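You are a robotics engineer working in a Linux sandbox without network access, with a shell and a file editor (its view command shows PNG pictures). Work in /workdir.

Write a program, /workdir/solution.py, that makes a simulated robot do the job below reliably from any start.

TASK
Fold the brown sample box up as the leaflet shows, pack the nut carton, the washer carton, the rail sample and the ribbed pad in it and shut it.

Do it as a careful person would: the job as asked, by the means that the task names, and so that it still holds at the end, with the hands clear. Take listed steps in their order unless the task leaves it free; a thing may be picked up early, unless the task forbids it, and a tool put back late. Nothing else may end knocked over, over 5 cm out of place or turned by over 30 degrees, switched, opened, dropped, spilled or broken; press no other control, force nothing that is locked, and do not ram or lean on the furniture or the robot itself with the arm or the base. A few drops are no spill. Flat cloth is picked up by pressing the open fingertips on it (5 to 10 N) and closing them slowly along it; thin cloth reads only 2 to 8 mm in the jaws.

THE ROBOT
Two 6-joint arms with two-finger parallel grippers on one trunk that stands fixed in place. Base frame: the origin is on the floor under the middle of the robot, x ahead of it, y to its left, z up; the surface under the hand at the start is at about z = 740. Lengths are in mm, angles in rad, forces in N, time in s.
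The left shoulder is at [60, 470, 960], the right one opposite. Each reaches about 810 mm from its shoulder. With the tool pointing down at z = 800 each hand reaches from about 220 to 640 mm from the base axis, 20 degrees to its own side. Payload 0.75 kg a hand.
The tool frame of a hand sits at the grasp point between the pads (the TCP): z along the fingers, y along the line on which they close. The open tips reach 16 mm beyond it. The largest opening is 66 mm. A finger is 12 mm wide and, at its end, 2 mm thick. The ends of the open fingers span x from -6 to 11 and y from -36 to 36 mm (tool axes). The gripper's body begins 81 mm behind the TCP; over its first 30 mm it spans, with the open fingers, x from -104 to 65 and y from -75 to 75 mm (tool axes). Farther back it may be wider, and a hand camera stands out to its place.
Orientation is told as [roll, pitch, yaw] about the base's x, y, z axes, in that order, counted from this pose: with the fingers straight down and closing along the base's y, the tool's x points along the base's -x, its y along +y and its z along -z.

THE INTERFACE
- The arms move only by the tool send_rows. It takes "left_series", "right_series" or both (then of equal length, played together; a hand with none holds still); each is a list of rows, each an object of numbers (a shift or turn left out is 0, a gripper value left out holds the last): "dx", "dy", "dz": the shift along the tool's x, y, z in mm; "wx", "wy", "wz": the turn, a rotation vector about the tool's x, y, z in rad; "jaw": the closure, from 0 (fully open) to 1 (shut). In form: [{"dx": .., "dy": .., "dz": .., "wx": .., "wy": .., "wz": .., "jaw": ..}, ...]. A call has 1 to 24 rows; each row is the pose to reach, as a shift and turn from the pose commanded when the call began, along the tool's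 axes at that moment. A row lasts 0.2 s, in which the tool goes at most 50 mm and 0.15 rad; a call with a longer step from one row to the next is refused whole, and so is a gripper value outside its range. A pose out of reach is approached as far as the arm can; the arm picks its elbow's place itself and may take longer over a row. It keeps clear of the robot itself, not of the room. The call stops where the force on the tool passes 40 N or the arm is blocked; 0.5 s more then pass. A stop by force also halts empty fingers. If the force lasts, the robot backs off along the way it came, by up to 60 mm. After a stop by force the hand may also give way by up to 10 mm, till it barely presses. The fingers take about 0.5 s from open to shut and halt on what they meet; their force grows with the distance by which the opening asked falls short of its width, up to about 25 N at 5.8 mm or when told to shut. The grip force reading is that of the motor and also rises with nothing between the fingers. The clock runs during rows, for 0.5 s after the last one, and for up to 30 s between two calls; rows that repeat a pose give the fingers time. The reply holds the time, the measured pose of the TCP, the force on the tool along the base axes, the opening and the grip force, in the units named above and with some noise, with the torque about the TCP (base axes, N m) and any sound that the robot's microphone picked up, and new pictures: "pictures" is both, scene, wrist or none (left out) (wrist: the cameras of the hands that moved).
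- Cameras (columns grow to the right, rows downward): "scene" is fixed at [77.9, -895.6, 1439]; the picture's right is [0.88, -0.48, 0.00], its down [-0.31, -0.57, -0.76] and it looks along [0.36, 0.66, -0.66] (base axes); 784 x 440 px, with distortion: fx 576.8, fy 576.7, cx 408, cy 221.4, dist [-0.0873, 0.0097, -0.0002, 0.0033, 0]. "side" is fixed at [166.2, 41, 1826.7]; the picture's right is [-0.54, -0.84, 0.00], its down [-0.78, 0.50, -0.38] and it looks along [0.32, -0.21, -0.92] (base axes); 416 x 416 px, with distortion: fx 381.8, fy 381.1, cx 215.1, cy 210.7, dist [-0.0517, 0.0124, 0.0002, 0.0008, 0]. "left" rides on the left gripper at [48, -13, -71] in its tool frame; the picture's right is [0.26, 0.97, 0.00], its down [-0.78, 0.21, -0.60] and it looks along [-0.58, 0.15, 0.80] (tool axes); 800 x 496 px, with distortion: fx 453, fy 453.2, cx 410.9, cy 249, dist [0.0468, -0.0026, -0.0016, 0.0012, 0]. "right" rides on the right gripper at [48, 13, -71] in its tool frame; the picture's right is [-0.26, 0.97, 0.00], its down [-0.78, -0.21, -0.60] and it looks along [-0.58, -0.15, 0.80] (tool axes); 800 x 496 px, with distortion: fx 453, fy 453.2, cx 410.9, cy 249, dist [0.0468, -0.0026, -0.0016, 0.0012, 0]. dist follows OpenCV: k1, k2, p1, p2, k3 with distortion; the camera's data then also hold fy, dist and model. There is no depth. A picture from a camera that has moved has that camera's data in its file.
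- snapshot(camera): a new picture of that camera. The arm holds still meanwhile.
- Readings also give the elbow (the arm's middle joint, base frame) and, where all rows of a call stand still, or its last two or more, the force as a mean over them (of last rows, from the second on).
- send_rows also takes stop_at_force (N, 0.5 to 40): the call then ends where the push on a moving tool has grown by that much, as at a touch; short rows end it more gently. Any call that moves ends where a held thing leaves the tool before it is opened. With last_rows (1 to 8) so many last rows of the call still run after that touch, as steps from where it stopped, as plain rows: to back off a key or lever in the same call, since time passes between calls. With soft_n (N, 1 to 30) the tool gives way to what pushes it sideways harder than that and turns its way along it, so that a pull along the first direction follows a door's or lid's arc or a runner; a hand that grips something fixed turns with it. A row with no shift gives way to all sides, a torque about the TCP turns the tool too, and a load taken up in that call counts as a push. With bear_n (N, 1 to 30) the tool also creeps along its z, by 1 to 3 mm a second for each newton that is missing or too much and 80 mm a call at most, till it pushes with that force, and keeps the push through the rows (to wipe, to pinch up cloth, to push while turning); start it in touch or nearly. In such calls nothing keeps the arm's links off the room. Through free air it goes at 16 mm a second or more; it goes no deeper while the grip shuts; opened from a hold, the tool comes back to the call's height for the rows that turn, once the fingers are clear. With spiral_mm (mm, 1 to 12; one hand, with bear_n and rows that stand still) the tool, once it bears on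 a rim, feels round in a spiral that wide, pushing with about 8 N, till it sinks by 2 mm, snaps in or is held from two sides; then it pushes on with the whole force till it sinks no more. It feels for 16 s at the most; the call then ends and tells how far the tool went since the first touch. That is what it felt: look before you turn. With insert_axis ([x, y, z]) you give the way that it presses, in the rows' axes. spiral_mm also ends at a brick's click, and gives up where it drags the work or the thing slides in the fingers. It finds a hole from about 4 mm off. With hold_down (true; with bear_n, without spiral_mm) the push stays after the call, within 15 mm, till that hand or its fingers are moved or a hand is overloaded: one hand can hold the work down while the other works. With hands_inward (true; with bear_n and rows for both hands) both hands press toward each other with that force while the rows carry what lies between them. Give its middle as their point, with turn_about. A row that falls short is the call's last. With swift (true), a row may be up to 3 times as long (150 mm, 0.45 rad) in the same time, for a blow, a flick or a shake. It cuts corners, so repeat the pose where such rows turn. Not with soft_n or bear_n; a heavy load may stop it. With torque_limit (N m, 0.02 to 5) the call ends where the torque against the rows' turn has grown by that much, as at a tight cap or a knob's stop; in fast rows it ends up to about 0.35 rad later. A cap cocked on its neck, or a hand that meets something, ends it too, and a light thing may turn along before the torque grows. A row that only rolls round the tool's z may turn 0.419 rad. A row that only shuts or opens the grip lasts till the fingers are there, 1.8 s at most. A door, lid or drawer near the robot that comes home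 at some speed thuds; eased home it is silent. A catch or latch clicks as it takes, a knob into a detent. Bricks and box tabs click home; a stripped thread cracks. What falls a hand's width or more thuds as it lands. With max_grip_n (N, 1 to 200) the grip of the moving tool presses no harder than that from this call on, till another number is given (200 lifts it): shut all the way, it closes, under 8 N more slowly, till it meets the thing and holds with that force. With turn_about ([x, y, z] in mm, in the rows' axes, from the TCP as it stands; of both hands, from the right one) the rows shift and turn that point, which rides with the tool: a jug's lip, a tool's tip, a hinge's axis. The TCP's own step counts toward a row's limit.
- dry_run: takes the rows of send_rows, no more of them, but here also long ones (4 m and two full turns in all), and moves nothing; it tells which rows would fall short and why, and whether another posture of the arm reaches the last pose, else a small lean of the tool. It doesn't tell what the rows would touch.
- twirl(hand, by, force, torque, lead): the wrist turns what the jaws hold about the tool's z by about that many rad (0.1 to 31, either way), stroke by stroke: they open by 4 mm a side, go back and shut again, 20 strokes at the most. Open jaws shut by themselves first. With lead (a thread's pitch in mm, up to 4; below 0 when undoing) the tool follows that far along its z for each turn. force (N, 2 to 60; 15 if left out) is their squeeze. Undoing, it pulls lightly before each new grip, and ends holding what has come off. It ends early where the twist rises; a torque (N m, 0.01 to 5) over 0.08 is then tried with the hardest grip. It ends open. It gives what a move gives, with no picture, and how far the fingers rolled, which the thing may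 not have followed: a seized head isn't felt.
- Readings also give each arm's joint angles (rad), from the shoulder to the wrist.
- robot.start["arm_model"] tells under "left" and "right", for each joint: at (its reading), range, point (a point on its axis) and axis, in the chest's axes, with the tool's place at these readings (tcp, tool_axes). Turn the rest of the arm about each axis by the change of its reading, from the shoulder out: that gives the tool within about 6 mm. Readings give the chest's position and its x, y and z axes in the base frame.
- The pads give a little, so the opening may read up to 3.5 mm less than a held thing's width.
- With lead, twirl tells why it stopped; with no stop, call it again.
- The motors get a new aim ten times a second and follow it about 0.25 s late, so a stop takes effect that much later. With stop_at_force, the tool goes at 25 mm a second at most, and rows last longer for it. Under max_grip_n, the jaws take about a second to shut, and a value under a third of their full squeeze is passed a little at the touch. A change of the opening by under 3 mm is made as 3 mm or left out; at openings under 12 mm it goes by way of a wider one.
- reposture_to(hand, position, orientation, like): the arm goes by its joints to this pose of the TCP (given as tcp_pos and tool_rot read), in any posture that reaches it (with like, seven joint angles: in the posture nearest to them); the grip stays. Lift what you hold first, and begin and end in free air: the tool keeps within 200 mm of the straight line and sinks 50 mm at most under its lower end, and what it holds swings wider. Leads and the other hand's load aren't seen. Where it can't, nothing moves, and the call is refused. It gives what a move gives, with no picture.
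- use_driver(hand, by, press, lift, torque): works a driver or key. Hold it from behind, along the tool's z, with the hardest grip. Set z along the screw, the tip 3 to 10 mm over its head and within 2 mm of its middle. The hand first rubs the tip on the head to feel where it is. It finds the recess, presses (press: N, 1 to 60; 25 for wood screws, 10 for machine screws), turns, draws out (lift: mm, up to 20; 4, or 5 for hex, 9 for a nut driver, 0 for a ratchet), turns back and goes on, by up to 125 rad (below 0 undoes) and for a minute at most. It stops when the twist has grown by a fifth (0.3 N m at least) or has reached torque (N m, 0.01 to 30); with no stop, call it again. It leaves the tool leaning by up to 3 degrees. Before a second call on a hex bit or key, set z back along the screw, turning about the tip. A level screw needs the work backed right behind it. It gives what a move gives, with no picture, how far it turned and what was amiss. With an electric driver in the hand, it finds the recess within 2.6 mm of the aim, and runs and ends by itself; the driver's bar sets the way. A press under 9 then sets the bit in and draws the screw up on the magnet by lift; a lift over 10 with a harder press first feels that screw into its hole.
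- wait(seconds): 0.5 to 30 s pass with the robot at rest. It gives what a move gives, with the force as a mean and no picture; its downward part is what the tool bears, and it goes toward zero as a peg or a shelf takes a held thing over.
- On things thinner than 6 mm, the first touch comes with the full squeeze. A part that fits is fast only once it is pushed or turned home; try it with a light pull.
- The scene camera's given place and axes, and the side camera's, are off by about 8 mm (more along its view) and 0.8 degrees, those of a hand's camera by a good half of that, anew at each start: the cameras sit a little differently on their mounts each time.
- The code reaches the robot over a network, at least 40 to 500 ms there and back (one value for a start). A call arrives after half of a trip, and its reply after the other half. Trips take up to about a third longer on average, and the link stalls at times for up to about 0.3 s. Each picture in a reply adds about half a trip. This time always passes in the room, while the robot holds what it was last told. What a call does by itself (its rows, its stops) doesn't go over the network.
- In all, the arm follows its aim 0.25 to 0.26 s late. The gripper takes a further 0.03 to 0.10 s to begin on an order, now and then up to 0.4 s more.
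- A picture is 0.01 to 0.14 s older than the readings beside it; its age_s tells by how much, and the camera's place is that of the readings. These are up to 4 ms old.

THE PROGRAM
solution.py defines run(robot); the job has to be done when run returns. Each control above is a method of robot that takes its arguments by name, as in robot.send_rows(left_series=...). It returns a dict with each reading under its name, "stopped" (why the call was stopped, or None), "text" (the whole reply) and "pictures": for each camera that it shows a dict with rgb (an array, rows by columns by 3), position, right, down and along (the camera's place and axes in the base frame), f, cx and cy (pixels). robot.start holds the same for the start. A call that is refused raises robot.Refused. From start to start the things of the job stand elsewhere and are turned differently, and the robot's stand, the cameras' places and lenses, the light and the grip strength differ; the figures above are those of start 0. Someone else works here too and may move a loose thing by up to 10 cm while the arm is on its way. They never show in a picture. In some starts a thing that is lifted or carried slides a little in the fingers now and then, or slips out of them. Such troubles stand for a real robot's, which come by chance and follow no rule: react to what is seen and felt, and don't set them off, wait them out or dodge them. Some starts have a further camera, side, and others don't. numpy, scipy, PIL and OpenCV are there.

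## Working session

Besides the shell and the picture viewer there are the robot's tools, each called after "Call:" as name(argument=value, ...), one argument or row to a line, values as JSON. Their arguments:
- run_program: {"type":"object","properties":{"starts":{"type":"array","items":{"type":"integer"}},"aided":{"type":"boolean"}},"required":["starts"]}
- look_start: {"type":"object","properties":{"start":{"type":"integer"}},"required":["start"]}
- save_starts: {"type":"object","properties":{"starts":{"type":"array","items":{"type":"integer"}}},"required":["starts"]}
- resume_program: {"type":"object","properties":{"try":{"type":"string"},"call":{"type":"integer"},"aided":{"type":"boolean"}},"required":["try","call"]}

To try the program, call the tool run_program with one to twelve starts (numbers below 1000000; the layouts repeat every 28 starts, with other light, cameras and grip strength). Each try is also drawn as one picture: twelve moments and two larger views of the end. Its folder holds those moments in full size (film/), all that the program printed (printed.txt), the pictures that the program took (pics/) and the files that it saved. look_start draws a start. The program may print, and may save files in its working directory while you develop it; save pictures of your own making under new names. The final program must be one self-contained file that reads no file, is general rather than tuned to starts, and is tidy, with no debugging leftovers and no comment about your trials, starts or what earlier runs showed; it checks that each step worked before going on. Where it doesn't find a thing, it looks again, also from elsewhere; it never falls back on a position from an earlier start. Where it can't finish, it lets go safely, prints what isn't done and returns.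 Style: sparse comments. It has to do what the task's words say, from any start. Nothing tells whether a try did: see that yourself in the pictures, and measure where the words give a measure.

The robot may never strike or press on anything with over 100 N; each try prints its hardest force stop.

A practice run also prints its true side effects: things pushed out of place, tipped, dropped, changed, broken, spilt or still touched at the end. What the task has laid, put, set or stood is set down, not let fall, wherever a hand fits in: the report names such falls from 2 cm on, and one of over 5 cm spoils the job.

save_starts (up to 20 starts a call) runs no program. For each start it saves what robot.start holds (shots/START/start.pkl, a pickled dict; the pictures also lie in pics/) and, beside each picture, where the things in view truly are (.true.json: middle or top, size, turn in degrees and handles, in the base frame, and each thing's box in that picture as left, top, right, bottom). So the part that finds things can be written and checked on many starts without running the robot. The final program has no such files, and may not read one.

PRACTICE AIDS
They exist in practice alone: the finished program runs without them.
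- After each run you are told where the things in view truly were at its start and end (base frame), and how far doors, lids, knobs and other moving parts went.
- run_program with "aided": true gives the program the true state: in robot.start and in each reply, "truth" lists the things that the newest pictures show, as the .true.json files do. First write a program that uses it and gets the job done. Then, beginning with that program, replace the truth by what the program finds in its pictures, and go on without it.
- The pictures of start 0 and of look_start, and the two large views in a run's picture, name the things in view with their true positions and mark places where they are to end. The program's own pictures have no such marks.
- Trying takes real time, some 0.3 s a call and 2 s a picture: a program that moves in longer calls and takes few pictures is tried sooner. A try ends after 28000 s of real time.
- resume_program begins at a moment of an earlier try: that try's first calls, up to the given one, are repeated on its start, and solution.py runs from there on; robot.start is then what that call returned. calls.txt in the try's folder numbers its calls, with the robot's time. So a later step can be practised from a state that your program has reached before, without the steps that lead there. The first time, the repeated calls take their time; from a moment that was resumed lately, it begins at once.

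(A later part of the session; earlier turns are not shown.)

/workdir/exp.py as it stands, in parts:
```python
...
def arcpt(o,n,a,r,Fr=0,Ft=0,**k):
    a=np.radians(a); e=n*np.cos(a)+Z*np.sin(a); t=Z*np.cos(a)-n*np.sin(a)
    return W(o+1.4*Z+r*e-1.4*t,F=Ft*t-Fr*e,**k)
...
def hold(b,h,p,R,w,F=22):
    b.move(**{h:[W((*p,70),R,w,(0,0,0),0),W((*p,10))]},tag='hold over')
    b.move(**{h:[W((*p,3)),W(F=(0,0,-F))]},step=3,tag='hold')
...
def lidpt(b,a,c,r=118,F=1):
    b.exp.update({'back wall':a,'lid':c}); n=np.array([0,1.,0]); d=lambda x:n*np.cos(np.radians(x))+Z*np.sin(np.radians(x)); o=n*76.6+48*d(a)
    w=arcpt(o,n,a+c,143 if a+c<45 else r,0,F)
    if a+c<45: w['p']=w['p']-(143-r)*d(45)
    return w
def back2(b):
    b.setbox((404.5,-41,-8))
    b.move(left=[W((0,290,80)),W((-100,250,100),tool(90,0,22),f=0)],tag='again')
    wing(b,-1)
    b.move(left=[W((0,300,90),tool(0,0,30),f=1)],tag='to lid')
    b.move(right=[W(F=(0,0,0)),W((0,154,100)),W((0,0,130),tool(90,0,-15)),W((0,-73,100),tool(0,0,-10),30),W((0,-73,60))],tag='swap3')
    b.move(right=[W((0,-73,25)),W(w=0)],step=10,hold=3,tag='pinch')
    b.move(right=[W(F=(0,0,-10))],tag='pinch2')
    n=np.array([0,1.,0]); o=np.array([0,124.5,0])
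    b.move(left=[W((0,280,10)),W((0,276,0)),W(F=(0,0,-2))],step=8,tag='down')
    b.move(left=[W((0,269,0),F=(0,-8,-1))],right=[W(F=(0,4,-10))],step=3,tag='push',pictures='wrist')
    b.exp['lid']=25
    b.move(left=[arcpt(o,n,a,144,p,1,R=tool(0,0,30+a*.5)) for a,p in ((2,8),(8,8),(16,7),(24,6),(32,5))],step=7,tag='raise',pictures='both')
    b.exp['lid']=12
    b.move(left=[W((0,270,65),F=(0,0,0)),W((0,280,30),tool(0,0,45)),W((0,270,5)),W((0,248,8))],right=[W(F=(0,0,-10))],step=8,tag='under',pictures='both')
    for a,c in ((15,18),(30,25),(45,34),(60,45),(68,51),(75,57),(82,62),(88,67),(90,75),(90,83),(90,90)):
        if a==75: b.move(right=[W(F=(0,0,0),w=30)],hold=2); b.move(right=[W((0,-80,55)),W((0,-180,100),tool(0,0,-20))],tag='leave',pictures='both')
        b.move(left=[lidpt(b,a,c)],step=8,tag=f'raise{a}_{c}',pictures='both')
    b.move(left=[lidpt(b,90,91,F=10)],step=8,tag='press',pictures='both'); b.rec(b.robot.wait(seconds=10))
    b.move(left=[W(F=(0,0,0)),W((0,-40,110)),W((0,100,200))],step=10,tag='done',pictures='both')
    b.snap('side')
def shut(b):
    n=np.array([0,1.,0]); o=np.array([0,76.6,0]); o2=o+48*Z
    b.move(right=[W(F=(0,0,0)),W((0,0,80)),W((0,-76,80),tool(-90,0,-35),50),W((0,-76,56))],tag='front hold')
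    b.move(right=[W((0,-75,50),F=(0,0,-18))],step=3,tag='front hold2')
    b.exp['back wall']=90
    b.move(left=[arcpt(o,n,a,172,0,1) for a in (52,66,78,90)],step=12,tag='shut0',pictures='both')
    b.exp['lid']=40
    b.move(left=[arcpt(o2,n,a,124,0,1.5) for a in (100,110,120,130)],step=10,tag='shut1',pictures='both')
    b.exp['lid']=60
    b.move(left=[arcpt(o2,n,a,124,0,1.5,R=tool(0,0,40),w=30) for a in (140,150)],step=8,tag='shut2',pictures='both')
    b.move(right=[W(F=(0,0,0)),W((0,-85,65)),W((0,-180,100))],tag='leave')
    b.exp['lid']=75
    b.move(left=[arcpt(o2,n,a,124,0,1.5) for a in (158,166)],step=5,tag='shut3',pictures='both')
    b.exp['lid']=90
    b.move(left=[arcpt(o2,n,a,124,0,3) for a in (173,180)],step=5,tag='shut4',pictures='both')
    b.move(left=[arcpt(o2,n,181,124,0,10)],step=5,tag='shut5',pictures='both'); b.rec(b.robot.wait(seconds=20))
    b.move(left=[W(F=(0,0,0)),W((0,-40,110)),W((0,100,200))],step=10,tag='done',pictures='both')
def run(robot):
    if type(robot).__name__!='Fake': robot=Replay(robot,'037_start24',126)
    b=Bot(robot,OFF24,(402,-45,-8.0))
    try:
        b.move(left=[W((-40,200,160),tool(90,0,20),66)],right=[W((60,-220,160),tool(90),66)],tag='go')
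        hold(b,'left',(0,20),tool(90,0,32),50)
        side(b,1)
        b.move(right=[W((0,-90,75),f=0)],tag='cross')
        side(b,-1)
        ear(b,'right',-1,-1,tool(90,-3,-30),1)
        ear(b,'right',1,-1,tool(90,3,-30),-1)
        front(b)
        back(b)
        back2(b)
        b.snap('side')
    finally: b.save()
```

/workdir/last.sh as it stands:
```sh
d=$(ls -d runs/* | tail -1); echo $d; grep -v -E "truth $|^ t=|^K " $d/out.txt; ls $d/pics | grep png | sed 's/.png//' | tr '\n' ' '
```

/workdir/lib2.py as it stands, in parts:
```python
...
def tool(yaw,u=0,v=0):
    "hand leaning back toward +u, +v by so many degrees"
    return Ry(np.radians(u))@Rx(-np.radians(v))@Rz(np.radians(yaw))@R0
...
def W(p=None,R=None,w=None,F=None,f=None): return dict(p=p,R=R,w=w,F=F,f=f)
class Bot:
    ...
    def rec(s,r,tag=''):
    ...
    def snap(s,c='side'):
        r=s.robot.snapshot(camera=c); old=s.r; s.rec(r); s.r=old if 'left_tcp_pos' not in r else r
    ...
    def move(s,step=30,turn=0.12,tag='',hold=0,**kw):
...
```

Call:
resume_program(
  try="037_start24",
  call=126,
  aided=true,
)

```text
start 24: the program ran to its end; ended at 535 s after 40 calls; force stops 0; side effects: none; picture: runs/038_start24/film.png
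truly, at the start (base frame, mm): brown sample box middle [402.0, -45.0, 741.0], turned -8.0 degrees; nut carton middle [432.0, 356.0, 749.0], turned 172.0 degrees; brown sample box inside top [402.0, -43.0, 743.0], turned -8.0 degrees; washer carton middle [293.0, 285.0, 749.0], turned -59.0 degrees; rail sample middle [441.0, -330.0, 750.0], turned -111.0 degrees; ribbed pad middle [659.0, -319.0, 749.0], turned 154.0 degrees; brown sample box left front ear middle [268.0, -130.0, 741.0], turned to -0.0 degrees (shut 90.0, open 0.0); brown sample box front wall middle [388.0, -145.0, 741.0], turned to -0.0 degrees (shut 90.0, open 0.0); brown sample box wall top middle [384.0, -172.0, 741.0], turned to -0.0 degrees (shut 90.0, open 0.0); brown sample box inner wall middle [381.0, -198.0, 741.0], turned to 0.0 degrees (shut 90.0, open 0.0); brown sample box left side middle [282.0, -28.0, 741.0], turned to 0.0 degrees (shut 90.0, open 0.0); brown sample box left back ear middle [296.0, 71.0, 741.0], turned to 0.0 degrees (shut 90.0, open 0.0); brown sample box right front ear middle [507.0, -162.0, 741.0], turned to -0.0 degrees (shut 90.0, open 0.0); brown sample box left lid wing middle [319.0, 168.0, 741.0], turned to 0.0 degrees (shut 90.0, open 0.0); brown sample box right side middle [521.0, -61.0, 741.0], turned to 0.0 degrees (shut 90.0, open 0.0); brown sample box back wall middle [415.0, 55.0, 741.0], turned to -0.0 degrees (shut 90.0, open 0.0)
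truly, at the end (base frame, mm): brown sample box middle [390.0, -258.0, 741.0], turned -2.0 degrees; nut carton middle [432.0, 356.0, 749.0], turned 172.0 degrees; brown sample box inside top [390.0, -257.0, 743.0], turned -2.0 degrees; washer carton middle [293.0, 285.0, 749.0], turned -59.0 degrees; rail sample middle [438.0, -378.0, 750.0], turned -131.0 degrees; ribbed pad middle [659.0, -319.0, 749.0], turned 154.0 degrees; brown sample box left back ear middle [322.0, -187.0, 766.0], turned to 98.7 degrees (shut 90.0, open 0.0); brown sample box back wall middle [393.0, -163.0, 757.0], turned to 40.4 degrees (shut 90.0, open 0.0); brown sample box wall top middle [388.0, -332.0, 790.0], turned to 84.7 degrees (shut 90.0, open 0.0); brown sample box left side middle [293.0, -255.0, 766.0], turned to 89.0 degrees (shut 90.0, open 0.0); brown sample box right back ear middle [462.0, -186.0, 766.0], turned to 88.2 degrees (shut 90.0, open 0.0); brown sample box inner wall middle [388.0, -328.0, 767.0], turned to 94.4 degrees (shut 90.0, open 0.0); brown sample box lid middle [395.0, -91.0, 819.0], turned to 0.2 degrees (shut 90.0, open 0.0); brown sample box lid flap middle [396.0, -51.0, 878.0], turned to 98.5 degrees (shut 90.0, open 0.0); brown sample box front wall middle [388.0, -335.0, 766.0], turned to 89.4 degrees (shut 90.0, open 0.0); brown sample box right side middle [487.0, -261.0, 766.0], turned to 88.9 degrees (shut 90.0, open 0.0)
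truly, parts that move: brown sample box left front ear turns from 90 (shut) to 0 (open) degrees: -0 at the start, -27.9 to 153.7 on the way, 89.6 at the end; brown sample box front wall turns from 90 (shut) to 0 (open) degrees: -0 at the start, -0 to 90.7 on the way, 89.4 at the end; brown sample box wall top turns from 90 (shut) to 0 (open) degrees: -0 at the start, -0 to 98.6 on the way, 84.7 at the end; brown sample box inner wall turns from 90 (shut) to 0 (open) degrees: 0 at the start, 0 to 110.6 on the way, 94.4 at the end; brown sample box left side turns from 90 (shut) to 0 (open) degrees: 0 at the start, 0 to 146.5 on the way, 89 at the end; brown sample box left back ear turns from 90 (shut) to 0 (open) degrees: 0 at the start, -27.9 to 166.2 on the way, 98.7 at the end; brown sample box right front ear turns from 90 (shut) to 0 (open) degrees: -0 at the start, -24.9 to 144.5 on the way, 89.6 at the end; brown sample box left lid wing turns from 90 (shut) to 0 (open) degrees: 0 at the start, 0 to 155.5 on the way, 92.3 at the end
```

```bash
cd /workdir; sh last.sh | sed -n '/^again t=/,$p' | cut -c1-220
```

```text
again t=423.5 l at [-99.  250.2 102.7] lag [1.  0.2 2.8] 1.2deg F [ 9. -2. -4.] w 66.0
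near t=425.4 l at [-138.   195.2   10.8] lag [-0.4  0.1  0.9] 0.6deg F [ 2. -1.  4.] w 66.0
down t=427.1 l at [-134.5  194.5   -0.4] lag [ 1.1 -0.8  0.1] 1.0deg F [-2.  2.  6.] w 66.0
push t=428.9 l at [-131.6  195.9   -0.4] lag [-0.   0.7 -0. ] 0.8deg F [-14.   3.   7.] w 66.0
push t=428.9 r at [ -3.  150.1   4.2] lag [-1.1  0.5  1.2] 1.1deg F [12. 10. 22.] w 38.8
      truth box [404.0, -42.0, 741.0] -8.0 tilt 0
lift t=431.2 l at [-125.3  196.1   19.2] lag [2.2 1.5 0.5] 1.0deg F [-10.  -2.  -8.] w 66.0
      truth box [404.0, -42.0, 742.0] -8.0 tilt 0, left lid wing=35
lift t=433.9 l at [-109.   198.    34.2] lag [4.  2.8 0.2] 1.7deg F [-5. -3. -7.] w 66.0
      truth left lid wing=67
back t=435.8 l at [-136.5  195.9   32.5] lag [2.1 1.  3.8] 1.0deg F [ 7. -4. -7.] w 66.0
back t=435.8 r at [ -2.7 150.1   4.2] lag [-0.8  0.4  1.2] 1.1deg F [ 3.  6. 24.] w 39.4
      truth left lid wing=32
under t=439.9 l at [-114.8  216.4   23.3] lag [-3.8 -2.1  0.3] 0.9deg F [-3.  1. -6.] w 66.0
      truth left lid wing=57
over t=443.5 l at [-66.8 216.9  15.6] lag [-0.5 -1.   1.1] 0.8deg F [-7.  2.  7.] w 66.0
      truth left lid wing=153
      truth left lid wing=156
off t=455.9 l at [-103.4  218.1   67.4] lag [0.6 0.2 2.7] 0.7deg F [ 7. -4. -6.] w 66.0
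      truth left lid wing=92
to lid t=460.1 l at [ -1.5 299.   89. ] lag [-1.5 -0.8 -0.7] 0.7deg F [-9.  1.  2.] w 66.0
      truth box [404.0, -41.0, 742.0] -8.0 tilt 0
swap3 t=468.4 r at [ -0.8 -73.6  59.4] lag [-0.8 -0.6 -0.6] 0.2deg F [-1.  0.  3.] w 30.8
pinch t=471.5 r at [ -0.8 -74.   23.9] lag [-0.8 -1.  -1.1] 0.3deg F [1. 2. 6.] w 8.4
      truth box [404.0, -39.0, 752.0] -8.0 tilt 8, wall top=82, lid=-1
pinch2 t=473.1 r at [ -0.7 -74.3  23.7] lag [-0.7 -1.3 -1.3] 0.1deg F [-2. -2. 14.] w 8.4
      truth box [404.0, -40.0, 753.0] -8.0 tilt 8, inner wall=98
down t=476.6 l at [  0.5 276.6   0.7] lag [0.5 0.8 1. ] 0.6deg F [-12.   4.  12.] w 66.0
      truth box [404.0, -39.0, 753.0] -8.0 tilt 9, lid=-2
push t=478.0 l at [ -9.7 242.    2.8] lag [ -9.8 -26.4   3.9] 2.2deg F [-7.  3.  3.] w 66.0
push t=478.0 r at [ -0.6 -74.1  23.8] lag [-0.6 -1.1 -1.2] 0.2deg F [ -4. -10.  13.] w 8.4
      truth box [405.0, -39.0, 753.0] -8.0 tilt 9, back wall=-3
raise t=482.2 l at [ -9.8 231.9  77.1] lag [-10.2 -15.1   1. ] 1.9deg F [ 8. -2. -7.] w 66.0
      truth box [405.0, -38.0, 755.0] -8.0 tilt 10, wall top=84, inner wall=97, lid=6
under t=486.5 l at [ -0.6 245.9   8.7] lag [-0.7 -1.9  1. ] 0.7deg F [-7.  2.  5.] w 66.0
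under t=486.5 r at [ -0.7 -73.3  23.7] lag [-0.7 -0.3 -1.3] 0.2deg F [ 1.  1. 12.] w 8.4
      truth box [405.0, -38.0, 754.0] -8.0 tilt 10, lid=-0
raise15_18 t=489.5 l at [  0.8 226.   74.2] lag [0.8 0.3 1.7] 0.7deg F [ 1.  0. -8.] w 66.0
      truth box [405.0, -38.0, 755.0] -8.0 tilt 10, lid=6
raise30_25 t=492.2 l at [ -0.2 189.4 122.2] lag [-0.   2.7  1.2] 0.8deg F [ 1.  1. -7.] w 66.0
      truth box [405.0, -39.0, 757.0] -8.0 tilt 12, wall top=85, inner wall=95, lid=11
raise45_34 t=495.0 l at [  0.5 137.2 151.2] lag [0.6 3.  0.5] 0.8deg F [-9.  7.  1.] w 66.0
      truth lid=10
raise60_45 t=497.7 l at [  1.   76.9 155.8] lag [ 1.2  5.5 -1.5] 0.7deg F [-11.   9.   2.] w 66.0
      truth box [405.0, -39.0, 756.0] -8.0 tilt 11, lid flap=106, lid=-1
raise68_51 t=499.9 l at [ 12.9  61.  147.8] lag [12.7 22.  -2.5] 1.7deg F [-13.  19.   6.] w 66.0
      truth box [414.0, -48.0, 752.0] -10.0 tilt 8, lid=-8
      truth box [407.0, -63.0, 752.0] -8.0 tilt 8, lid=-5
leave t=504.1 r at [  -0.3 -179.3  103.8] lag [-0.3  0.7  3.9] 0.8deg F [ 8.  6. -3.] w 30.4
      truth box [391.0, -161.0, 746.0] -5.0 tilt 3, lid flap=99, lid=2
raise75_57 t=506.1 l at [ -3.   11.5 134.1] lag [-3.   0.4 -2.3] 0.1deg F [-9.  8.  2.] w 66.0
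      truth box [385.0, -203.0, 741.0] -6.0 tilt 0
raise82_62 t=507.9 l at [ -1.5  -9.7 117.4] lag [-1.5  1.6 -2.1] 0.2deg F [-9.  9.  1.] w 66.0
      truth box [385.0, -208.0, 741.0] -5.0 tilt 0
raise88_67 t=509.7 l at [ -1.6 -26.1  97.1] lag [-1.6  1.8 -3.6] 0.3deg F [-10.   9.   1.] w 66.0
      truth box [385.0, -215.0, 741.0] -4.0 tilt 0, back wall=54
raise90_75 t=511.3 l at [ -1.2 -33.8  78.6] lag [-1.   3.  -2.9] 0.5deg F [-10.   8.   3.] w 66.0
      truth box [385.0, -219.0, 741.0] -3.0 tilt 0, back wall=50
raise90_83 t=512.9 l at [  1.  -36.9  62.7] lag [ 1.2  3.3 -2.6] 0.5deg F [-10.  10.   3.] w 66.0
      truth box [386.0, -238.0, 741.0] -3.0 tilt 0, lid=1, back wall=43
raise90_90 t=514.3 l at [  1.7 -37.7  48. ] lag [ 1.8  3.4 -3. ] 0.6deg F [-9.  9.  5.] w 66.0
      truth box [388.0, -252.0, 741.0] -2.0 tilt 0, back wall=38
press t=516.1 l at [  1.7 -32.3  33.6] lag [  0.9   8.3 -16. ] 2.5deg F [ 0. -1.  4.] w 66.0
      truth box [389.0, -259.0, 742.0] -2.0 tilt 0, lid=-0, lid flap=104, back wall=34
      truth box [389.0, -260.0, 742.0] -2.0 tilt 0, lid flap=105, back wall=33
      truth box [390.0, -258.0, 741.0] -2.0 tilt 0, lid flap=98, back wall=40
done t=534.2 l at [ -1.8 101.6 200.9] lag [-1.7  1.7  1. ] 0.3deg F [11. -6. -2.] w 66.0
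158_left 158_right 158_scene 163_left 163_right 164_left 164_right 165_left 165_right 167_left 167_right 167_scene 169_left 170_left 170_right 170_scene 177_left 177_right 178_left 178_right 178_scene 179_left 179_right 
```

```bash
cd /workdir; sed -n '1,3p;120,145p' runs/038_start24/calls.txt | cut -c1-100; python3 -c "
import pickle
L=pickle.load(open('runs/038_start24/log.pkl','rb')); print([(i+1,l['tag'],l['time_s']) for i,l in enumerate(L)][124:145])"
```

```text
1 3.9 s send_rows
2 7.0 s send_rows
3 9.9 s send_rows
120 396.7 s send_rows
121 398.5 s send_rows
122 402.5 s send_rows
123 406.1 s send_rows
124 415.2 s wait
125 415.4 s snapshot
126 418.4 s send_rows
127 423.5 s send_rows
128 425.4 s send_rows
129 427.1 s send_rows
130 428.9 s send_rows
131 431.2 s send_rows
132 433.9 s send_rows
133 435.8 s send_rows
134 439.9 s send_rows
135 443.5 s send_rows
136 452.6 s wait
137 452.8 s snapshot
138 455.9 s send_rows
139 460.1 s send_rows
140 465.6 s send_rows
141 468.4 s send_rows
142 471.5 s send_rows
143 473.1 s send_rows
144 476.6 s send_rows
145 478.0 s send_rowsTraceback (most recent call last):
  File "<string>", line 3, in <module>
    L=pickle.load(open('runs/038_start24/log.pkl','rb')); print([(i+1,l['tag'],l['time_s']) for i,l in enumerate(L)][124:145])
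                                                                               ~^^^^^^^^^^
KeyError: 'time_s'
```

```bash
cd /workdir; python3 - <<'E'
s=open('/workdir/exp.py').read()
i=s.index("    b.move(right=[W(F=(0,0,0)),W((0,154,100)),W((0,0,130),tool(90,0,-15)),W((0,-73,100)"); j=s.index("def shut(b):")
s=s[:i]+'''    b.move(right=[W(F=(0,0,0)),W((0,154,100)),W((0,0,130),tool(90,0,-15)),W((0,-10,130),tool(-90,0,-15))],tag='swap3')
    hold(b,'right',(0,-15),tool(-90,0,-15),50,24)
    n=np.array([0,1.,0]); o=np.array([0,124.5,0])
    b.move(left=[W((0,280,10)),W((0,276,0)),W(F=(0,0,-2))],step=8,tag='down')
    b.move(left=[W((0,269,0),F=(0,-8,-1))],right=[W(F=(0,4,-24))],step=3,tag='push',pictures='wrist')
    b.exp['lid']=25
    b.move(left=[arcpt(o,n,a,144,p,1,R=tool(0,0,30+a*.5)) for a,p in ((2,8),(8,8),(16,7),(24,6),(32,5))],step=7,tag='raise',pictures='both')
    b.exp['lid']=12
    b.move(left=[W((0,270,65),F=(0,0,0)),W((0,280,30),tool(0,0,45)),W((0,270,5)),W((0,248,8))],right=[W(F=(0,0,-24))],step=8,tag='under',pictures='both')
    for a,c in ((15,16),(30,16),(45,16),(60,16),(75,16),(85,17),(90,20)):
        b.move(left=[lidpt(b,a,c,120)],step=8,tag=f'raise{a}_{c}',pictures='both')
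    b.rec(b.robot.wait(seconds=10)); b.snap('side')
    b.move(left=[lidpt(b,a,c,120,0) for a,c in ((75,10),(60,5),(45,0),(35,0))]+[W((0,260,110),tool(0,0,55),0)],step=12,tag='release',pictures='both')
    b.move(right=[W(F=(0,0,0)),W((0,-15,80)),W((0,-70,80),tool(-90,0,-35),60),W((0,-70,56))],tag='front hold')
    b.move(right=[W((0,-70,51),F=(0,0,-12))],step=3,tag='front hold2',pictures='both')
    for a,c in ((55,10),(70,16),(85,17),(90,30),(90,42),(90,54),(90,62),(90,69),(90,76),(90,83),(90,90)):
        if c==69: b.move(right=[W(F=(0,0,0)),W((0,-85,62)),W((0,-180,100))],tag='leave',pictures='both')
        b.move(left=[lidpt(b,a,c,122)],step=8,tag=f'shut{a}_{c}',pictures='both')
    b.move(left=[lidpt(b,90,91,122,F=10)],step=8,tag='press',pictures='both'); b.rec(b.robot.wait(seconds=10))
    b.move(left=[W(F=(0,0,0)),W((0,-40,110)),W((0,100,200))],step=10,tag='done',pictures='both')
    b.snap('side')
'''+s[j:]
s=s.replace("'037_start24',126","'038_start24',139")
open('/workdir/exp.py','w').write(s)
E
cat lib2.py exp.py > solution.py; python3 fake.py 24 2>&1 | sed -n '/^to lid/,$p' | sed 's/r:rail.[a-z]* back ear=[0-9]*//g'
```

```text
to lid  
swap3  
push l:finger+/lid flap=1 l:finger+/lid=1
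raise l:finger+/lid flap=0
under l:finger+/lid=4
raise15_16 l:finger+/lid=1 l:finger+/lid flap=2
raise30_16 l:finger+/lid=-0 l:finger+/lid flap=2
raise45_16 l:finger+/lid=-0
raise60_16 l:finger+/lid=-0
raise75_16 l:finger+/lid=0
raise85_17 l:finger+/lid=0
raise90_20 l:finger+/lid=0 LR:finger-/fore=13
release LR:finger-/fore=19
front hold2 r:finger+/wall top=0 r:finger-/wall top=0 r:finger+/front wall=2 r:finger-/front wall=2 r:finger+/inner wall=2 r:finger-/inner wall=2
shut55_10 l:finger-/lid=-1 l:finger+/lid=-0 l:finger-/lid flap=1
shut70_16 l:finger-/lid=-1 l:finger+/lid=-0
shut85_17 l:finger-/lid=0 l:finger+/lid=0
shut90_30 l:finger-/lid=1 l:finger+/lid=1
shut90_42 l:finger+/lid=1 l:finger-/lid=1
shut90_54 l:finger+/lid=1 l:finger-/lid=1
shut90_62 l:finger+/lid=1 l:finger-/lid=1
shut90_69 l:finger+/lid=1 l:finger-/lid=1
shut90_76 l:finger+/lid=0 l:finger-/lid=1
shut90_83 l:finger+/lid=0 l:finger-/lid=1 l:rail/lid=2 l:rail/back wall=7
shut90_90 l:rail/lid=-4 l:rail/back wall=-4 l:finger+/lid=-0 l:finger-/lid=1
press l:rail/lid=-6 l:rail/back wall=-6 l:finger+/lid=-0 l:finger-/lid=1
done l:rail/lid=-6 l:rail/back wall=-6
```

```bash
cd /workdir; python3 - <<'E'
s=open('/workdir/exp.py').read()
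s=s.replace("b.move(left=[lidpt(b,a,c,122)],step=8,tag=f'shut","b.move(left=[dict(lidpt(b,a,c,122),R=tool(0,0,55-max(0,c-30)*.5))],step=8,tag=f'shut")
open('/workdir/exp.py','w').write(s)
E
cat lib2.py exp.py > solution.py; python3 fake.py 24 2>&1 | sed -n '/^front hold/,$p' | sed 's/r:rail.[a-z]* back ear=[0-9]*//g' | grep -E "rail|LR|Err"
```

```text
(no output)
```

Call:
resume_program(
  try="038_start24",
  call=139,
  aided=true,
)

```text
start 24: the program crashed; ended at 546 s after 28 calls; force stops 1, the hardest at 40 N; side effects: sb box front is still touched; sb box flap is still touched; picture: runs/039_start24/film.png
truly, at the start (base frame, mm): brown sample box middle [402.0, -45.0, 741.0], turned -8.0 degrees; nut carton middle [432.0, 356.0, 749.0], turned 172.0 degrees; brown sample box inside top [402.0, -43.0, 743.0], turned -8.0 degrees; washer carton middle [293.0, 285.0, 749.0], turned -59.0 degrees; rail sample middle [441.0, -330.0, 750.0], turned -111.0 degrees; ribbed pad middle [659.0, -319.0, 749.0], turned 154.0 degrees; brown sample box left front ear middle [268.0, -130.0, 741.0], turned to -0.0 degrees (shut 90.0, open 0.0); brown sample box front wall middle [388.0, -145.0, 741.0], turned to -0.0 degrees (shut 90.0, open 0.0); brown sample box wall top middle [384.0, -172.0, 741.0], turned to -0.0 degrees (shut 90.0, open 0.0); brown sample box inner wall middle [381.0, -198.0, 741.0], turned to 0.0 degrees (shut 90.0, open 0.0); brown sample box left side middle [282.0, -28.0, 741.0], turned to 0.0 degrees (shut 90.0, open 0.0); brown sample box left back ear middle [296.0, 71.0, 741.0], turned to 0.0 degrees (shut 90.0, open 0.0); brown sample box right front ear middle [507.0, -162.0, 741.0], turned to -0.0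 degrees (shut 90.0, open 0.0); brown sample box left lid wing middle [319.0, 168.0, 741.0], turned to 0.0 degrees (shut 90.0, open 0.0); brown sample box right side middle [521.0, -61.0, 741.0], turned to 0.0 degrees (shut 90.0, open 0.0); brown sample box back wall middle [415.0, 55.0, 741.0], turned to -0.0 degrees (shut 90.0, open 0.0)
truly, at the end (base frame, mm): brown sample box middle [438.0, -58.0, 748.0], turned -10.0 degrees; nut carton middle [432.0, 356.0, 749.0], turned 172.0 degrees; brown sample box inside top [438.0, -56.0, 749.0], turned -10.0 degrees; washer carton middle [293.0, 285.0, 749.0], turned -59.0 degrees; rail sample middle [441.0, -330.0, 750.0], turned -111.0 degrees; ribbed pad middle [659.0, -319.0, 749.0], turned 154.0 degrees; brown sample box lid flap middle [440.0, -49.0, 919.0], turned to -89.8 degrees (shut 90.0, open 0.0); brown sample box wall top middle [424.0, -134.0, 790.0], turned to 80.3 degrees (shut 90.0, open 0.0); brown sample box front wall middle [424.0, -135.0, 766.0], turned to 89.5 degrees (shut 90.0, open 0.0); brown sample box inner wall middle [425.0, -128.0, 768.0], turned to 98.8 degrees (shut 90.0, open 0.0); brown sample box lid middle [445.0, -16.0, 853.0], turned to 59.3 degrees (shut 90.0, open 0.0); brown sample box left side middle [342.0, -43.0, 772.0], turned to 88.6 degrees (shut 90.0, open 0.0); brown sample box left lid wing middle [352.0, -15.0, 843.0], turned to 88.9 degrees (shut 90.0, open 0.0); brown sample box right lid wing middle [535.0, -47.0, 843.0], turned to 83.7 degrees (shut 90.0, open 0.0); brown sample box right side middle [533.0, -76.0, 772.0], turned to 88.6 degrees (shut 90.0, open 0.0); brown sample box left back ear middle [372.0, 9.0, 777.0], turned to 128.7 degrees (shut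 90.0, open 0.0)
truly, parts that move: brown sample box left front ear turns from 90 (shut) to 0 (open) degrees: -0 at the start, -0 to -0 on the way, -0 at the end; brown sample box front wall turns from 90 (shut) to 0 (open) degrees: -0 at the start, -0 to 90.5 on the way, 89.5 at the end; brown sample box wall top turns from 90 (shut) to 0 (open) degrees: -0 at the start, -0 to 80.3 on the way, 80.3 at the end; brown sample box inner wall turns from 90 (shut) to 0 (open) degrees: 0 at the start, 0 to 99 on the way, 98.8 at the end; brown sample box left side turns from 90 (shut) to 0 (open) degrees: 0 at the start, 0 to 89 on the way, 88.6 at the end; brown sample box left back ear turns from 90 (shut) to 0 (open) degrees: 0 at the start, 0 to 129 on the way, 128.7 at the end; brown sample box right front ear turns from 90 (shut) to 0 (open) degrees: -0 at the start, -0 to 89.6 on the way, 89.6 at the end; brown sample box left lid wing turns from 90 (shut) to 0 (open) degrees: 0 at the start, 0 to 155.5 on the way, 88.9 at the end
Traceback (most recent call last):
  File "solution.py", line 282, in run
    back2(b)
    ~~~~~^^^
  File "solution.py", line 248, in back2
    b.move(left=[dict(lidpt(b,a,c,122),R=tool(0,0,55-max(0,c-30)*.5))],step=8,tag=f'shut{a}_{c}',pictures='both')
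    ~~~~~~^^^^^^^^^^^^^^^^^^^^^^^^^^^^^^^^^^^^^^^^^^^^^^^^^^^^^^^^^^^^^^^^^^^^^^^^^^^^^^^^^^^^^^^^^^^^^^^^^^^^^^^
  File "solution.py", line 97, in move
    r=s.r=s.robot.send_rows(**args,**kw,pictures=pic if a+24>=n else 'none')
          ~~~~~~~~~~~~~~~~~^^^^^^^^^^^^^^^^^^^^^^^^^^^^^^^^^^^^^^^^^^^^^^^^^
  File "solution.py", line 115, in <lambda>
    return lambda **k: dict(s.L.pop(0)) if s.L else getattr(s.robot,n)(**k)
                                                    ~~~~~~~~~~~~~~~~~~^^^^^
Refused: row 1 steps farther than a row can; nothing moved
```

```bash
cd /workdir; sh last.sh | sed -n '/^to lid t=/,$p' | cut -c1-220
```

```text
to lid t=460.1 l at [ -1.5 299.   89. ] lag [-1.5 -0.8 -0.7] 0.7deg F [-9.  1.  2.] w 66.0
      truth box [405.0, -40.0, 742.0] -8.0 tilt 0
swap3 t=470.9 r at [  0.1 -10.3 130.6] lag [ 0.1 -0.3  0.6] 0.3deg F [ 6.  9. -3.] w 39.8
hold over t=472.7 r at [ -0.3 -15.7  10.5] lag [-0.3 -0.7  0.5] 0.3deg F [1. 2. 4.] w 49.6
hold t=475.7 r at [  0.1 -15.7   3.1] lag [ 0.1 -0.7  0. ] 0.5deg F [-5. -4. 22.] w 49.4
      truth box [405.0, -40.0, 741.0] -8.0 tilt 0
down t=479.2 l at [ -0.5 275.7   0.6] lag [-0.4 -0.1  0.9] 0.5deg F [-9.  4. 11.] w 66.0
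push t=480.6 l at [ -1.3 268.7   0.4] lag [-0.3  0.1  1. ] 1.9deg F [-11.  15.   7.] w 66.0
push t=480.6 r at [  0.2 -15.8   2.9] lag [ 0.2 -0.8 -0.1] 0.3deg F [ 3.  1. 27.] w 49.4
raise t=484.8 l at [  0.8 249.1  79.1] lag [0.8 2.  2.9] 0.9deg F [ 7.  6. -2.] w 66.0
      truth box [405.0, -41.0, 741.0] -8.0 tilt 0, lid=20
under t=489.2 l at [  1.6 253.9   6.7] lag [ 2.   6.  -1.1] 1.0deg F [-5.  2.  2.] w 66.0
under t=489.2 r at [  0.7 -16.3   2.7] lag [ 0.7 -1.3 -0.4] 0.5deg F [-0. -0. 25.] w 49.6
      truth lid=7
raise15_16 t=492.2 l at [ -0.1 228.7  71.1] lag [-0.1 -1.1  1.3] 0.5deg F [ 1.  1. -9.] w 66.0
      truth lid=17
raise30_16 t=494.7 l at [ -1.1 203.1 111.2] lag [-0.9  0.8  0.7] 0.7deg F [ 1.  0. -8.] w 66.0
      truth lid=18
raise45_16 t=497.0 l at [ -1.2 171.4 139.3] lag [-1.2  1.6 -0.1] 0.5deg F [ 3. -0. -7.] w 66.0
raise60_16 t=499.4 l at [ -1.1 132.  158.5] lag [-1.2  1.2 -0.3] 0.5deg F [-8.  6.  1.] w 66.0
      truth back wall=58
raise75_16 t=501.7 l at [ -1.5  89.5 166.5] lag [-1.6  1.3 -1.1] 0.3deg F [-10.   7.   1.] w 66.0
      truth lid=17, back wall=74
raise85_17 t=503.7 l at [ -1.8  58.4 166.2] lag [-1.9  1.3 -0.6] 0.3deg F [-9.  7.  1.] w 66.0
      truth back wall=85
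raise90_20 t=505.4 l at [ -0.4  39.  161.3] lag [-0.5  2.1 -1.3] 0.2deg F [-9.  8.  1.] w 66.0
      truth back wall=90, right back ear=90
      truth box [405.0, -42.0, 741.0] -8.0 tilt 0, lid=18
      truth box [401.0, -36.0, 742.0] -5.0 tilt 0, lid flap=93, lid=-1
release t=523.9 l at [-21.  235.4  89.5] lag [-21.  -35.3  -4.5] 4.1deg F [  0. -16.  -0.] w 38.2
      truth box [400.0, -34.0, 743.0] -5.0 tilt 1
front hold t=528.0 r at [  0.1 -71.7  57.1] lag [ 0.1 -1.7  1.1] 0.3deg F [1. 1. 4.] w 60.0
      truth box [427.0, -12.0, 763.0] -4.0 tilt 2, lid flap=100, back wall=22
front hold2 t=529.6 r at [ -5.2 -78.7  38.4] lag [ -5.2  -8.7 -12.7] 2.0deg F [-1. -2.  3.] w 60.0
shut55_10 t=533.4 l at [  8.1 184.5 136. ] lag [ 8.3 15.5  2.6] 1.7deg F [ 2.  7. -3.] w 42.2
      truth box [422.0, -46.0, 755.0] -7.0 tilt 9, lid flap=74, lid=-11
shut70_16 t=536.1 l at [ 13.4 133.4 157.8] lag [13.8 17.7  8.6] 2.5deg F [-10.  14.  12.] w 45.6
      truth box [421.0, -51.0, 741.0] -8.0 tilt 0, lid flap=58, lid=-31, back wall=91
shut85_17 t=539.0 l at [  3.3  53.2 181.2] lag [ 3.3 -4.1 13.2] 2.0deg F [ 2. -0.  8.] w 1.8
      truth box [411.0, -38.0, 741.0] -9.0 tilt 0, lid flap=-83, lid=50, back wall=66
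shut90_30 t=541.3 l at [ 14.   30.1 169.6] lag [14.  12.8 14.8] 2.4deg F [-9. 14. 13.] w 1.8
      truth box [421.0, -48.0, 742.0] -8.0 tilt 0, lid flap=-91, lid=62, right lid wing=88, back wall=62
shut90_42 t=543.3 l at [ 26.8  14.9 170.8] lag [26.8 18.4 30.8] 4.5deg F [-12.  18.  19.] w 1.8
      truth box [432.0, -54.0, 744.0] -10.0 tilt 2, lid flap=-90, lid=62, left lid wing=91, right lid wing=86, back wall=64
shut90_54 t=545.4 l at [ 32.   -3.3 175.9] lag [32.  17.4 54.8] 6.7deg F [ 8. -3.  3.] w 1.8
   STOP stopped in row 4 (left hand): the force on the tool passed its limit at 40 N (the readings
      truth box [438.0, -58.0, 748.0] -10.0 tilt 5, lid=60, left lid wing=89, right lid wing=84, left back ear=129
181_left 181_right 182_left 182_right 182_scene 183_left 183_right 183_scene 184_left 184_right 184_scene 185_left 185_right 185_scene 186_left 186_right 186_scene 187_left 187_right 187_scene 188_left 188_right 188_scen
```

```bash
cd /workdir; sed -n '150,158p' runs/039_start24/calls.txt; python3 - <<'E'
s=open('/workdir/exp.py').read()
s=s.replace("""    b.move(left=[lidpt(b,a,c,120,0) for a,c in ((75,10),(60,5),(45,0),(35,0))]+[W((0,260,110),tool(0,0,55),0)],step=12,tag='release',pictures='both')
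""","""    b.move(left=[lidpt(b,a,c,120,0) for a,c in ((75,10),(60,0))]+[W((0,225,185))],step=12,tag='release',pictures='both')
    b.move(left=[W((0,250,170),tool(0,0,55),0),W((0,225,110))],step=12,tag='release2',pictures='both'); b.snap('side')
""")
s=s.replace("'038_start24',139","'039_start24',156")
open('/workdir/exp.py','w').write(s)
E
cat lib2.py exp.py > solution.py; python3 fake.py 24 2>&1 | sed -n '/^front hold/,$p' | sed 's/r:rail.[a-z]* back ear=[0-9]*//g' | grep -E "rail|LR|Err"
```

```text
150 497.0 s send_rows
151 499.4 s send_rows
152 501.7 s send_rows
153 503.7 s send_rows
154 505.4 s send_rows
155 516.5 s wait
156 516.8 s snapshot
157 523.0 s send_rows
158 523.9 s send_rows
```

Call:
resume_program(
  try="039_start24",
  call=156,
  aided=true,
)

```text
start 24: the program ran to its end; ended at 577 s after 23 calls; force stops 0; side effects: none; picture: runs/040_start24/film.png
truly, at the start (base frame, mm): brown sample box middle [402.0, -45.0, 741.0], turned -8.0 degrees; nut carton middle [432.0, 356.0, 749.0], turned 172.0 degrees; brown sample box inside top [402.0, -43.0, 743.0], turned -8.0 degrees; washer carton middle [293.0, 285.0, 749.0], turned -59.0 degrees; rail sample middle [441.0, -330.0, 750.0], turned -111.0 degrees; ribbed pad middle [659.0, -319.0, 749.0], turned 154.0 degrees; brown sample box left front ear middle [268.0, -130.0, 741.0], turned to -0.0 degrees (shut 90.0, open 0.0); brown sample box front wall middle [388.0, -145.0, 741.0], turned to -0.0 degrees (shut 90.0, open 0.0); brown sample box wall top middle [384.0, -172.0, 741.0], turned to -0.0 degrees (shut 90.0, open 0.0); brown sample box inner wall middle [381.0, -198.0, 741.0], turned to 0.0 degrees (shut 90.0, open 0.0); brown sample box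 left side middle [282.0, -28.0, 741.0], turned to 0.0 degrees (shut 90.0, open 0.0); brown sample box left back ear middle [296.0, 71.0, 741.0], turned to 0.0 degrees (shut 90.0, open 0.0); brown sample box right front ear middle [507.0, -162.0, 741.0], turned to -0.0 degrees (shut 90.0, open 0.0); brown sample box left lid wing middle [319.0, 168.0, 741.0], turned to 0.0 degrees (shut 90.0, open 0.0); brown sample box right side middle [521.0, -61.0, 741.0], turned to 0.0 degrees (shut 90.0, open 0.0); brown sample box back wall middle [415.0, 55.0, 741.0], turned to -0.0 degrees (shut 90.0, open 0.0)
truly, at the end (base frame, mm): brown sample box middle [406.0, -44.0, 741.0], turned -8.0 degrees; nut carton middle [432.0, 356.0, 749.0], turned 172.0 degrees; brown sample box inside top [406.0, -43.0, 743.0], turned -8.0 degrees; washer carton middle [293.0, 285.0, 749.0], turned -59.0 degrees; rail sample middle [441.0, -330.0, 750.0], turned -111.0 degrees; ribbed pad middle [659.0, -319.0, 749.0], turned 154.0 degrees; brown sample box lid flap middle [412.0, -5.0, 905.0], turned to 98.1 degrees (shut 90.0, open 0.0); brown sample box lid middle [418.0, 36.0, 847.0], turned to 57.0 degrees (shut 90.0, open 0.0); brown sample box wall top middle [395.0, -117.0, 790.0], turned to 80.2 degrees (shut 90.0, open 0.0); brown sample box front wall middle [395.0, -120.0, 766.0], turned to 89.5 degrees (shut 90.0, open 0.0); brown sample box inner wall middle [396.0, -113.0, 767.0], turned to 98.8 degrees (shut 90.0, open 0.0); brown sample box left lid wing middle [325.0, 31.0, 844.0], turned to 92.3 degrees (shut 90.0, open 0.0); brown sample box right lid wing middle [506.0, 4.0, 844.0], turned to 89.4 degrees (shut 90.0, open 0.0); brown sample box back wall middle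 [419.0, 46.0, 761.0], turned to 52.9 degrees (shut 90.0, open 0.0); brown sample box right back ear middle [486.0, 19.0, 766.0], turned to 88.2 degrees (shut 90.0, open 0.0); brown sample box left back ear middle [348.0, 39.0, 765.0], turned to 89.1 degrees (shut 90.0, open 0.0)
truly, parts that move: brown sample box left front ear turns from 90 (shut) to 0 (open) degrees: -0 at the start, -0 to -0 on the way, -0 at the end; brown sample box front wall turns from 90 (shut) to 0 (open) degrees: -0 at the start, -0 to 90.5 on the way, 89.5 at the end; brown sample box wall top turns from 90 (shut) to 0 (open) degrees: -0 at the start, -0 to 80.2 on the way, 80.2 at the end; brown sample box inner wall turns from 90 (shut) to 0 (open) degrees: 0 at the start, 0 to 99 on the way, 98.8 at the end; brown sample box left side turns from 90 (shut) to 0 (open) degrees: 0 at the start, 0 to 90 on the way, 90 at the end; brown sample box left back ear turns from 90 (shut) to 0 (open) degrees: 0 at the start, 0 to 99.1 on the way, 89.1 at the end; brown sample box right front ear turns from 90 (shut) to 0 (open) degrees: -0 at the start, -0 to 89.6 on the way, 89.6 at the end; brown sample box left lid wing turns from 90 (shut) to 0 (open) degrees: 0 at the start, 0 to 92.4 on the way, 92.3 at the end
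```

```bash
cd /workdir; sh last.sh | sed -n '/^raise90_20 t=/,$p' | cut -c1-220
```

```text
raise90_20 t=505.4 l at [ -0.4  39.  161.3] lag [-0.5  2.1 -1.3] 0.2deg F [-9.  8.  1.] w 66.0
      truth back wall=90, right back ear=90
      truth box [405.0, -42.0, 741.0] -8.0 tilt 0, lid=18
release t=521.9 l at [ -1.7 225.7 186.3] lag [-1.7  0.9  1.6] 0.6deg F [11. -2. -3.] w 66.0
      truth back wall=45, right back ear=89
release2 t=525.4 l at [ -1.4 225.6 109. ] lag [-1.4  0.6 -1. ] 0.5deg F [ 1. -0.  4.] w 0.0
      truth lid=6
front hold t=530.0 r at [ -1.7 -70.7  56.8] lag [-1.7 -0.7  0.8] 0.5deg F [2. 1. 4.] w 60.0
      truth box [405.0, -41.0, 741.0] -8.0 tilt 0
front hold2 t=531.6 r at [ -2.4 -72.7  50.5] lag [-2.4 -2.7 -0.5] 0.7deg F [-2. -2. 17.] w 59.8
shut55_10 t=534.6 l at [ -2.2 155.9 153. ] lag [-2.2 -1.1  2.3] 0.5deg F [ 2.  0. -6.] w 0.0
      truth back wall=59
shut70_16 t=537.3 l at [ -2.4 101.8 167.8] lag [-2.4 -1.1 -0.2] 0.3deg F [-9.  5.  2.] w 0.0
      truth lid=10, back wall=76
shut85_17 t=539.7 l at [ -2.5  57.1 167.9] lag [-2.5  0.3 -0.9] 0.1deg F [-8.  5.  1.] w 0.0
      truth box [405.0, -41.0, 742.0] -8.0 tilt 0, lid=12, back wall=89
shut90_30 t=542.0 l at [  0.6  21.3 154.4] lag [ 0.6  4.5 -1.4] 0.6deg F [-8.  8.  2.] w 0.0
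      truth lid=27, back wall=91
shut90_42 t=544.0 l at [  0.9  -0.3 140.3] lag [ 0.9  3.7 -0.7] 0.6deg F [-8.  8.  3.] w 0.0
      truth box [406.0, -41.0, 742.0] -8.0 tilt 0, lid=40
shut90_54 t=546.0 l at [  0.6 -17.8 121.3] lag [ 0.6  3.4 -1. ] 0.4deg F [-9.  9.  2.] w 0.0
      truth lid=52
shut90_62 t=547.7 l at [  0.6 -27.5 106.5] lag [ 0.6  3.  -1.5] 0.4deg F [-11.  10.   3.] w 0.0
      truth lid=61
leave t=550.7 r at [   0.5 -178.8  103.7] lag [0.5 1.2 3.8] 0.9deg F [ 7.  5. -6.] w 60.0
      truth box [406.0, -41.0, 741.0] -8.0 tilt 0
shut90_69 t=552.2 l at [  0.8 -34.1  93.9] lag [ 0.8  2.7 -0.6] 0.5deg F [-11.  10.   2.] w 0.0
      truth lid=68
shut90_76 t=553.6 l at [  0.4 -38.9  79.7] lag [ 0.4  2.6 -0.6] 0.2deg F [-12.  11.   2.] w 0.0
      truth box [406.0, -42.0, 741.0] -8.0 tilt 0, lid=75
shut90_83 t=555.1 l at [  0.5 -42.   63.8] lag [ 0.5  2.3 -1.8] 0.2deg F [-12.  13.   3.] w 0.0
      truth lid=83
shut90_90 t=556.5 l at [  1.1 -43.1  50.2] lag [ 1.1  2.3 -0.6] 0.2deg F [-13.  13.   3.] w 0.0
      truth lid=89
press t=558.3 l at [  1.  -42.2  43.3] lag [ 1.   3.2 -5.3] 1.1deg F [ 3. -2. 11.] w 0.0
      truth box [406.0, -41.0, 741.0] -8.0 tilt 0, lid=92
      truth lid flap=100
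      truth box [406.0, -44.0, 741.0] -8.0 tilt 0, lid flap=98, lid=57, back wall=53, left back ear=89
done t=576.4 l at [ -0.3 101.3 200.3] lag [-0.3  1.3  0.3] 0.3deg F [13. -8. -1.] w 0.0
195_side 196_left 196_right 196_scene 197_left 197_right 197_scene 198_side 200_right 200_scene 201_left 201_right 201_scene 202_left 202_right 202_scene 203_left 203_right 203_scene 204_left 204_right 204_scene 205_left
```

```bash
cd /workdir; ls runs/040_start24/pics | grep png | sed 's/.png//' | tr '\n' ' '; python3 - <<'E'
import pickle
L=pickle.load(open('runs/040_start24/log.pkl','rb'))
for l in L[-8:]:
    t=l.get('truth'); 
    if not t: continue
    t=t['things'] if isinstance(t,dict) else t
    print(l['tag'],[(x['name'][17:],x['centre'],x.get('now')) for x in t if any(k in x['name'] for k in ('lid','back wall'))])
print(L[-4]['text'])
E
```

```text
195_side 196_left 196_right 196_scene 197_left 197_right 197_scene 198_side 200_right 200_scene 201_left 201_right 201_scene 202_left 202_right 202_scene 203_left 203_right 203_scene 204_left 204_right 204_scene 205_left 205_right 205_scene 206_left 206_right 206_scene 207_left 207_right 207_scene 208_left 208_right 208_scene 209_left 209_scene 210_left 210_scene 211_left 211_scene 212_left 212_scene 213_left 213_scene 216_left 216_scene 217_side 218_side shut90_83 [('lid', [407.0, -37.0, 798.0], 82.7), ('lid flap', [397.0, -106.0, 787.0], 98.1), ('right lid wing', [497.0, -55.0, 780.0], 89.4), ('left lid wing', [316.0, -29.0, 780.0], 92.4), ('back wall', [417.0, 34.0, 766.0], 90.5)]
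shut90_90 [('lid', [407.0, -38.0, 790.0], 89.3), ('lid flap', [397.0, -105.0, 770.0], 98.1), ('right lid wing', [498.0, -54.0, 771.0], 89.4), ('left lid wing', [316.0, -27.0, 771.0], 92.4), ('back wall', [417.0, 34.0, 766.0], 90.5)]
press [('lid', [407.0, -36.0, 786.0], 92.3), ('lid flap', [397.0, -103.0, 763.0], 98.4), ('right lid wing', [498.0, -52.0, 767.0], 89.4), ('left lid wing', [316.0, -25.0, 767.0], 92.4), ('back wall', [417.0, 35.0, 766.0], 90.5)]
 [('lid', [407.0, -36.0, 786.0], 92.4), ('lid flap', [397.0, -103.0, 763.0], 99.9), ('right lid wing', [498.0, -52.0, 767.0], 89.4), ('left lid wing', [317.0, -25.0, 767.0], 92.4), ('back wall', [418.0, 35.0, 766.0], 90.6)]
done [('lid flap', [412.0, -5.0, 905.0], 98.1), ('lid', [418.0, 36.0, 847.0], 57.0), ('right lid wing', [506.0, 4.0, 844.0], 89.4), ('left lid wing', [325.0, 31.0, 844.0], 92.3), ('back wall', [419.0, 46.0, 761.0], 52.9)]
done [('lid flap', [412.0, -5.0, 905.0], 98.1), ('lid', [418.0, 36.0, 847.0], 57.0), ('left lid wing', [325.0, 31.0, 844.0], 92.3), ('right lid wing', [506.0, 4.0, 844.0], 89.4), ('back wall', [419.0, 46.0, 761.0], 52.9)]
 [('lid flap', [412.0, -5.0, 905.0], 98.1), ('lid', [418.0, 36.0, 847.0], 57.0), ('left lid wing', [325.0, 31.0, 844.0], 92.3), ('right lid wing', [506.0, 4.0, 844.0], 89.4), ('back wall', [419.0, 46.0, 761.0], 52.9)]
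 [('lid flap', [412.0, -5.0, 905.0], 98.1), ('lid', [418.0, 36.0, 847.0], 57.0), ('left lid wing', [325.0, 31.0, 844.0], 92.3), ('right lid wing', [506.0, 4.0, 844.0], 89.4), ('back wall', [419.0, 46.0, 761.0], 52.9)]
time_s: 574.8
left_tcp_pos: [417.9, 31.3, 932.8]
left_tool_rot: [-0.45, -0.016, -0.131]
left_ft_force: [11.5, -11.3, -2.5]
left_torque: [-0.03, -0.24, 0.09]
left_gripper_width: 0.0
left_grip_force: 23.9
left_joint angles: [0.764, 0.585, 0.0, 1.203, 0.396, 1.098, 0.494]
left_elbow: [215.0, 321.1, 1177.1]
right_tcp_pos: [381.7, -232.0, 864.2]
right_tool_rot: [-0.002, 0.66, -1.745]
right_ft_force: [2.3, 1.0, -2.4]
right_torque: [-0.01, -0.03, -0.08]
right_gripper_width: 60.0
right_grip_force: 0.2
right_joint angles: [0.372, 0.202, 0.0, 2.19, 1.044, 0.653, 1.288]
right_elbow: [171.2, -427.2, 1242.0]
left joints allow a turn about the tool's z of: [3.491, -2.443]
chest position: [-0.0, -0.1, 959.9]
chest axes: [[1.0, 0.0, 0.0], [0.0, 1.0, 0.0], [0.0, 0.0, 1.0]]
```

```bash
cd /workdir; python3 - <<'E'
import cv2,numpy as np,glob
d='runs/040_start24/pics/'
ims=[]
for n in ('210_scene','212_scene','213_scene','216_scene'):
    im=cv2.imread(d+n+'.png'); ims.append(cv2.resize(im[130:330,290:520],None,fx=3,fy=3,interpolation=cv2.INTER_CUBIC))
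cv2.imwrite('v/m.png',np.vstack([np.hstack(ims[:2]),np.hstack(ims[2:])]))
E
ls v | head -50
```

```text
a.png
m.png
m2.png
```

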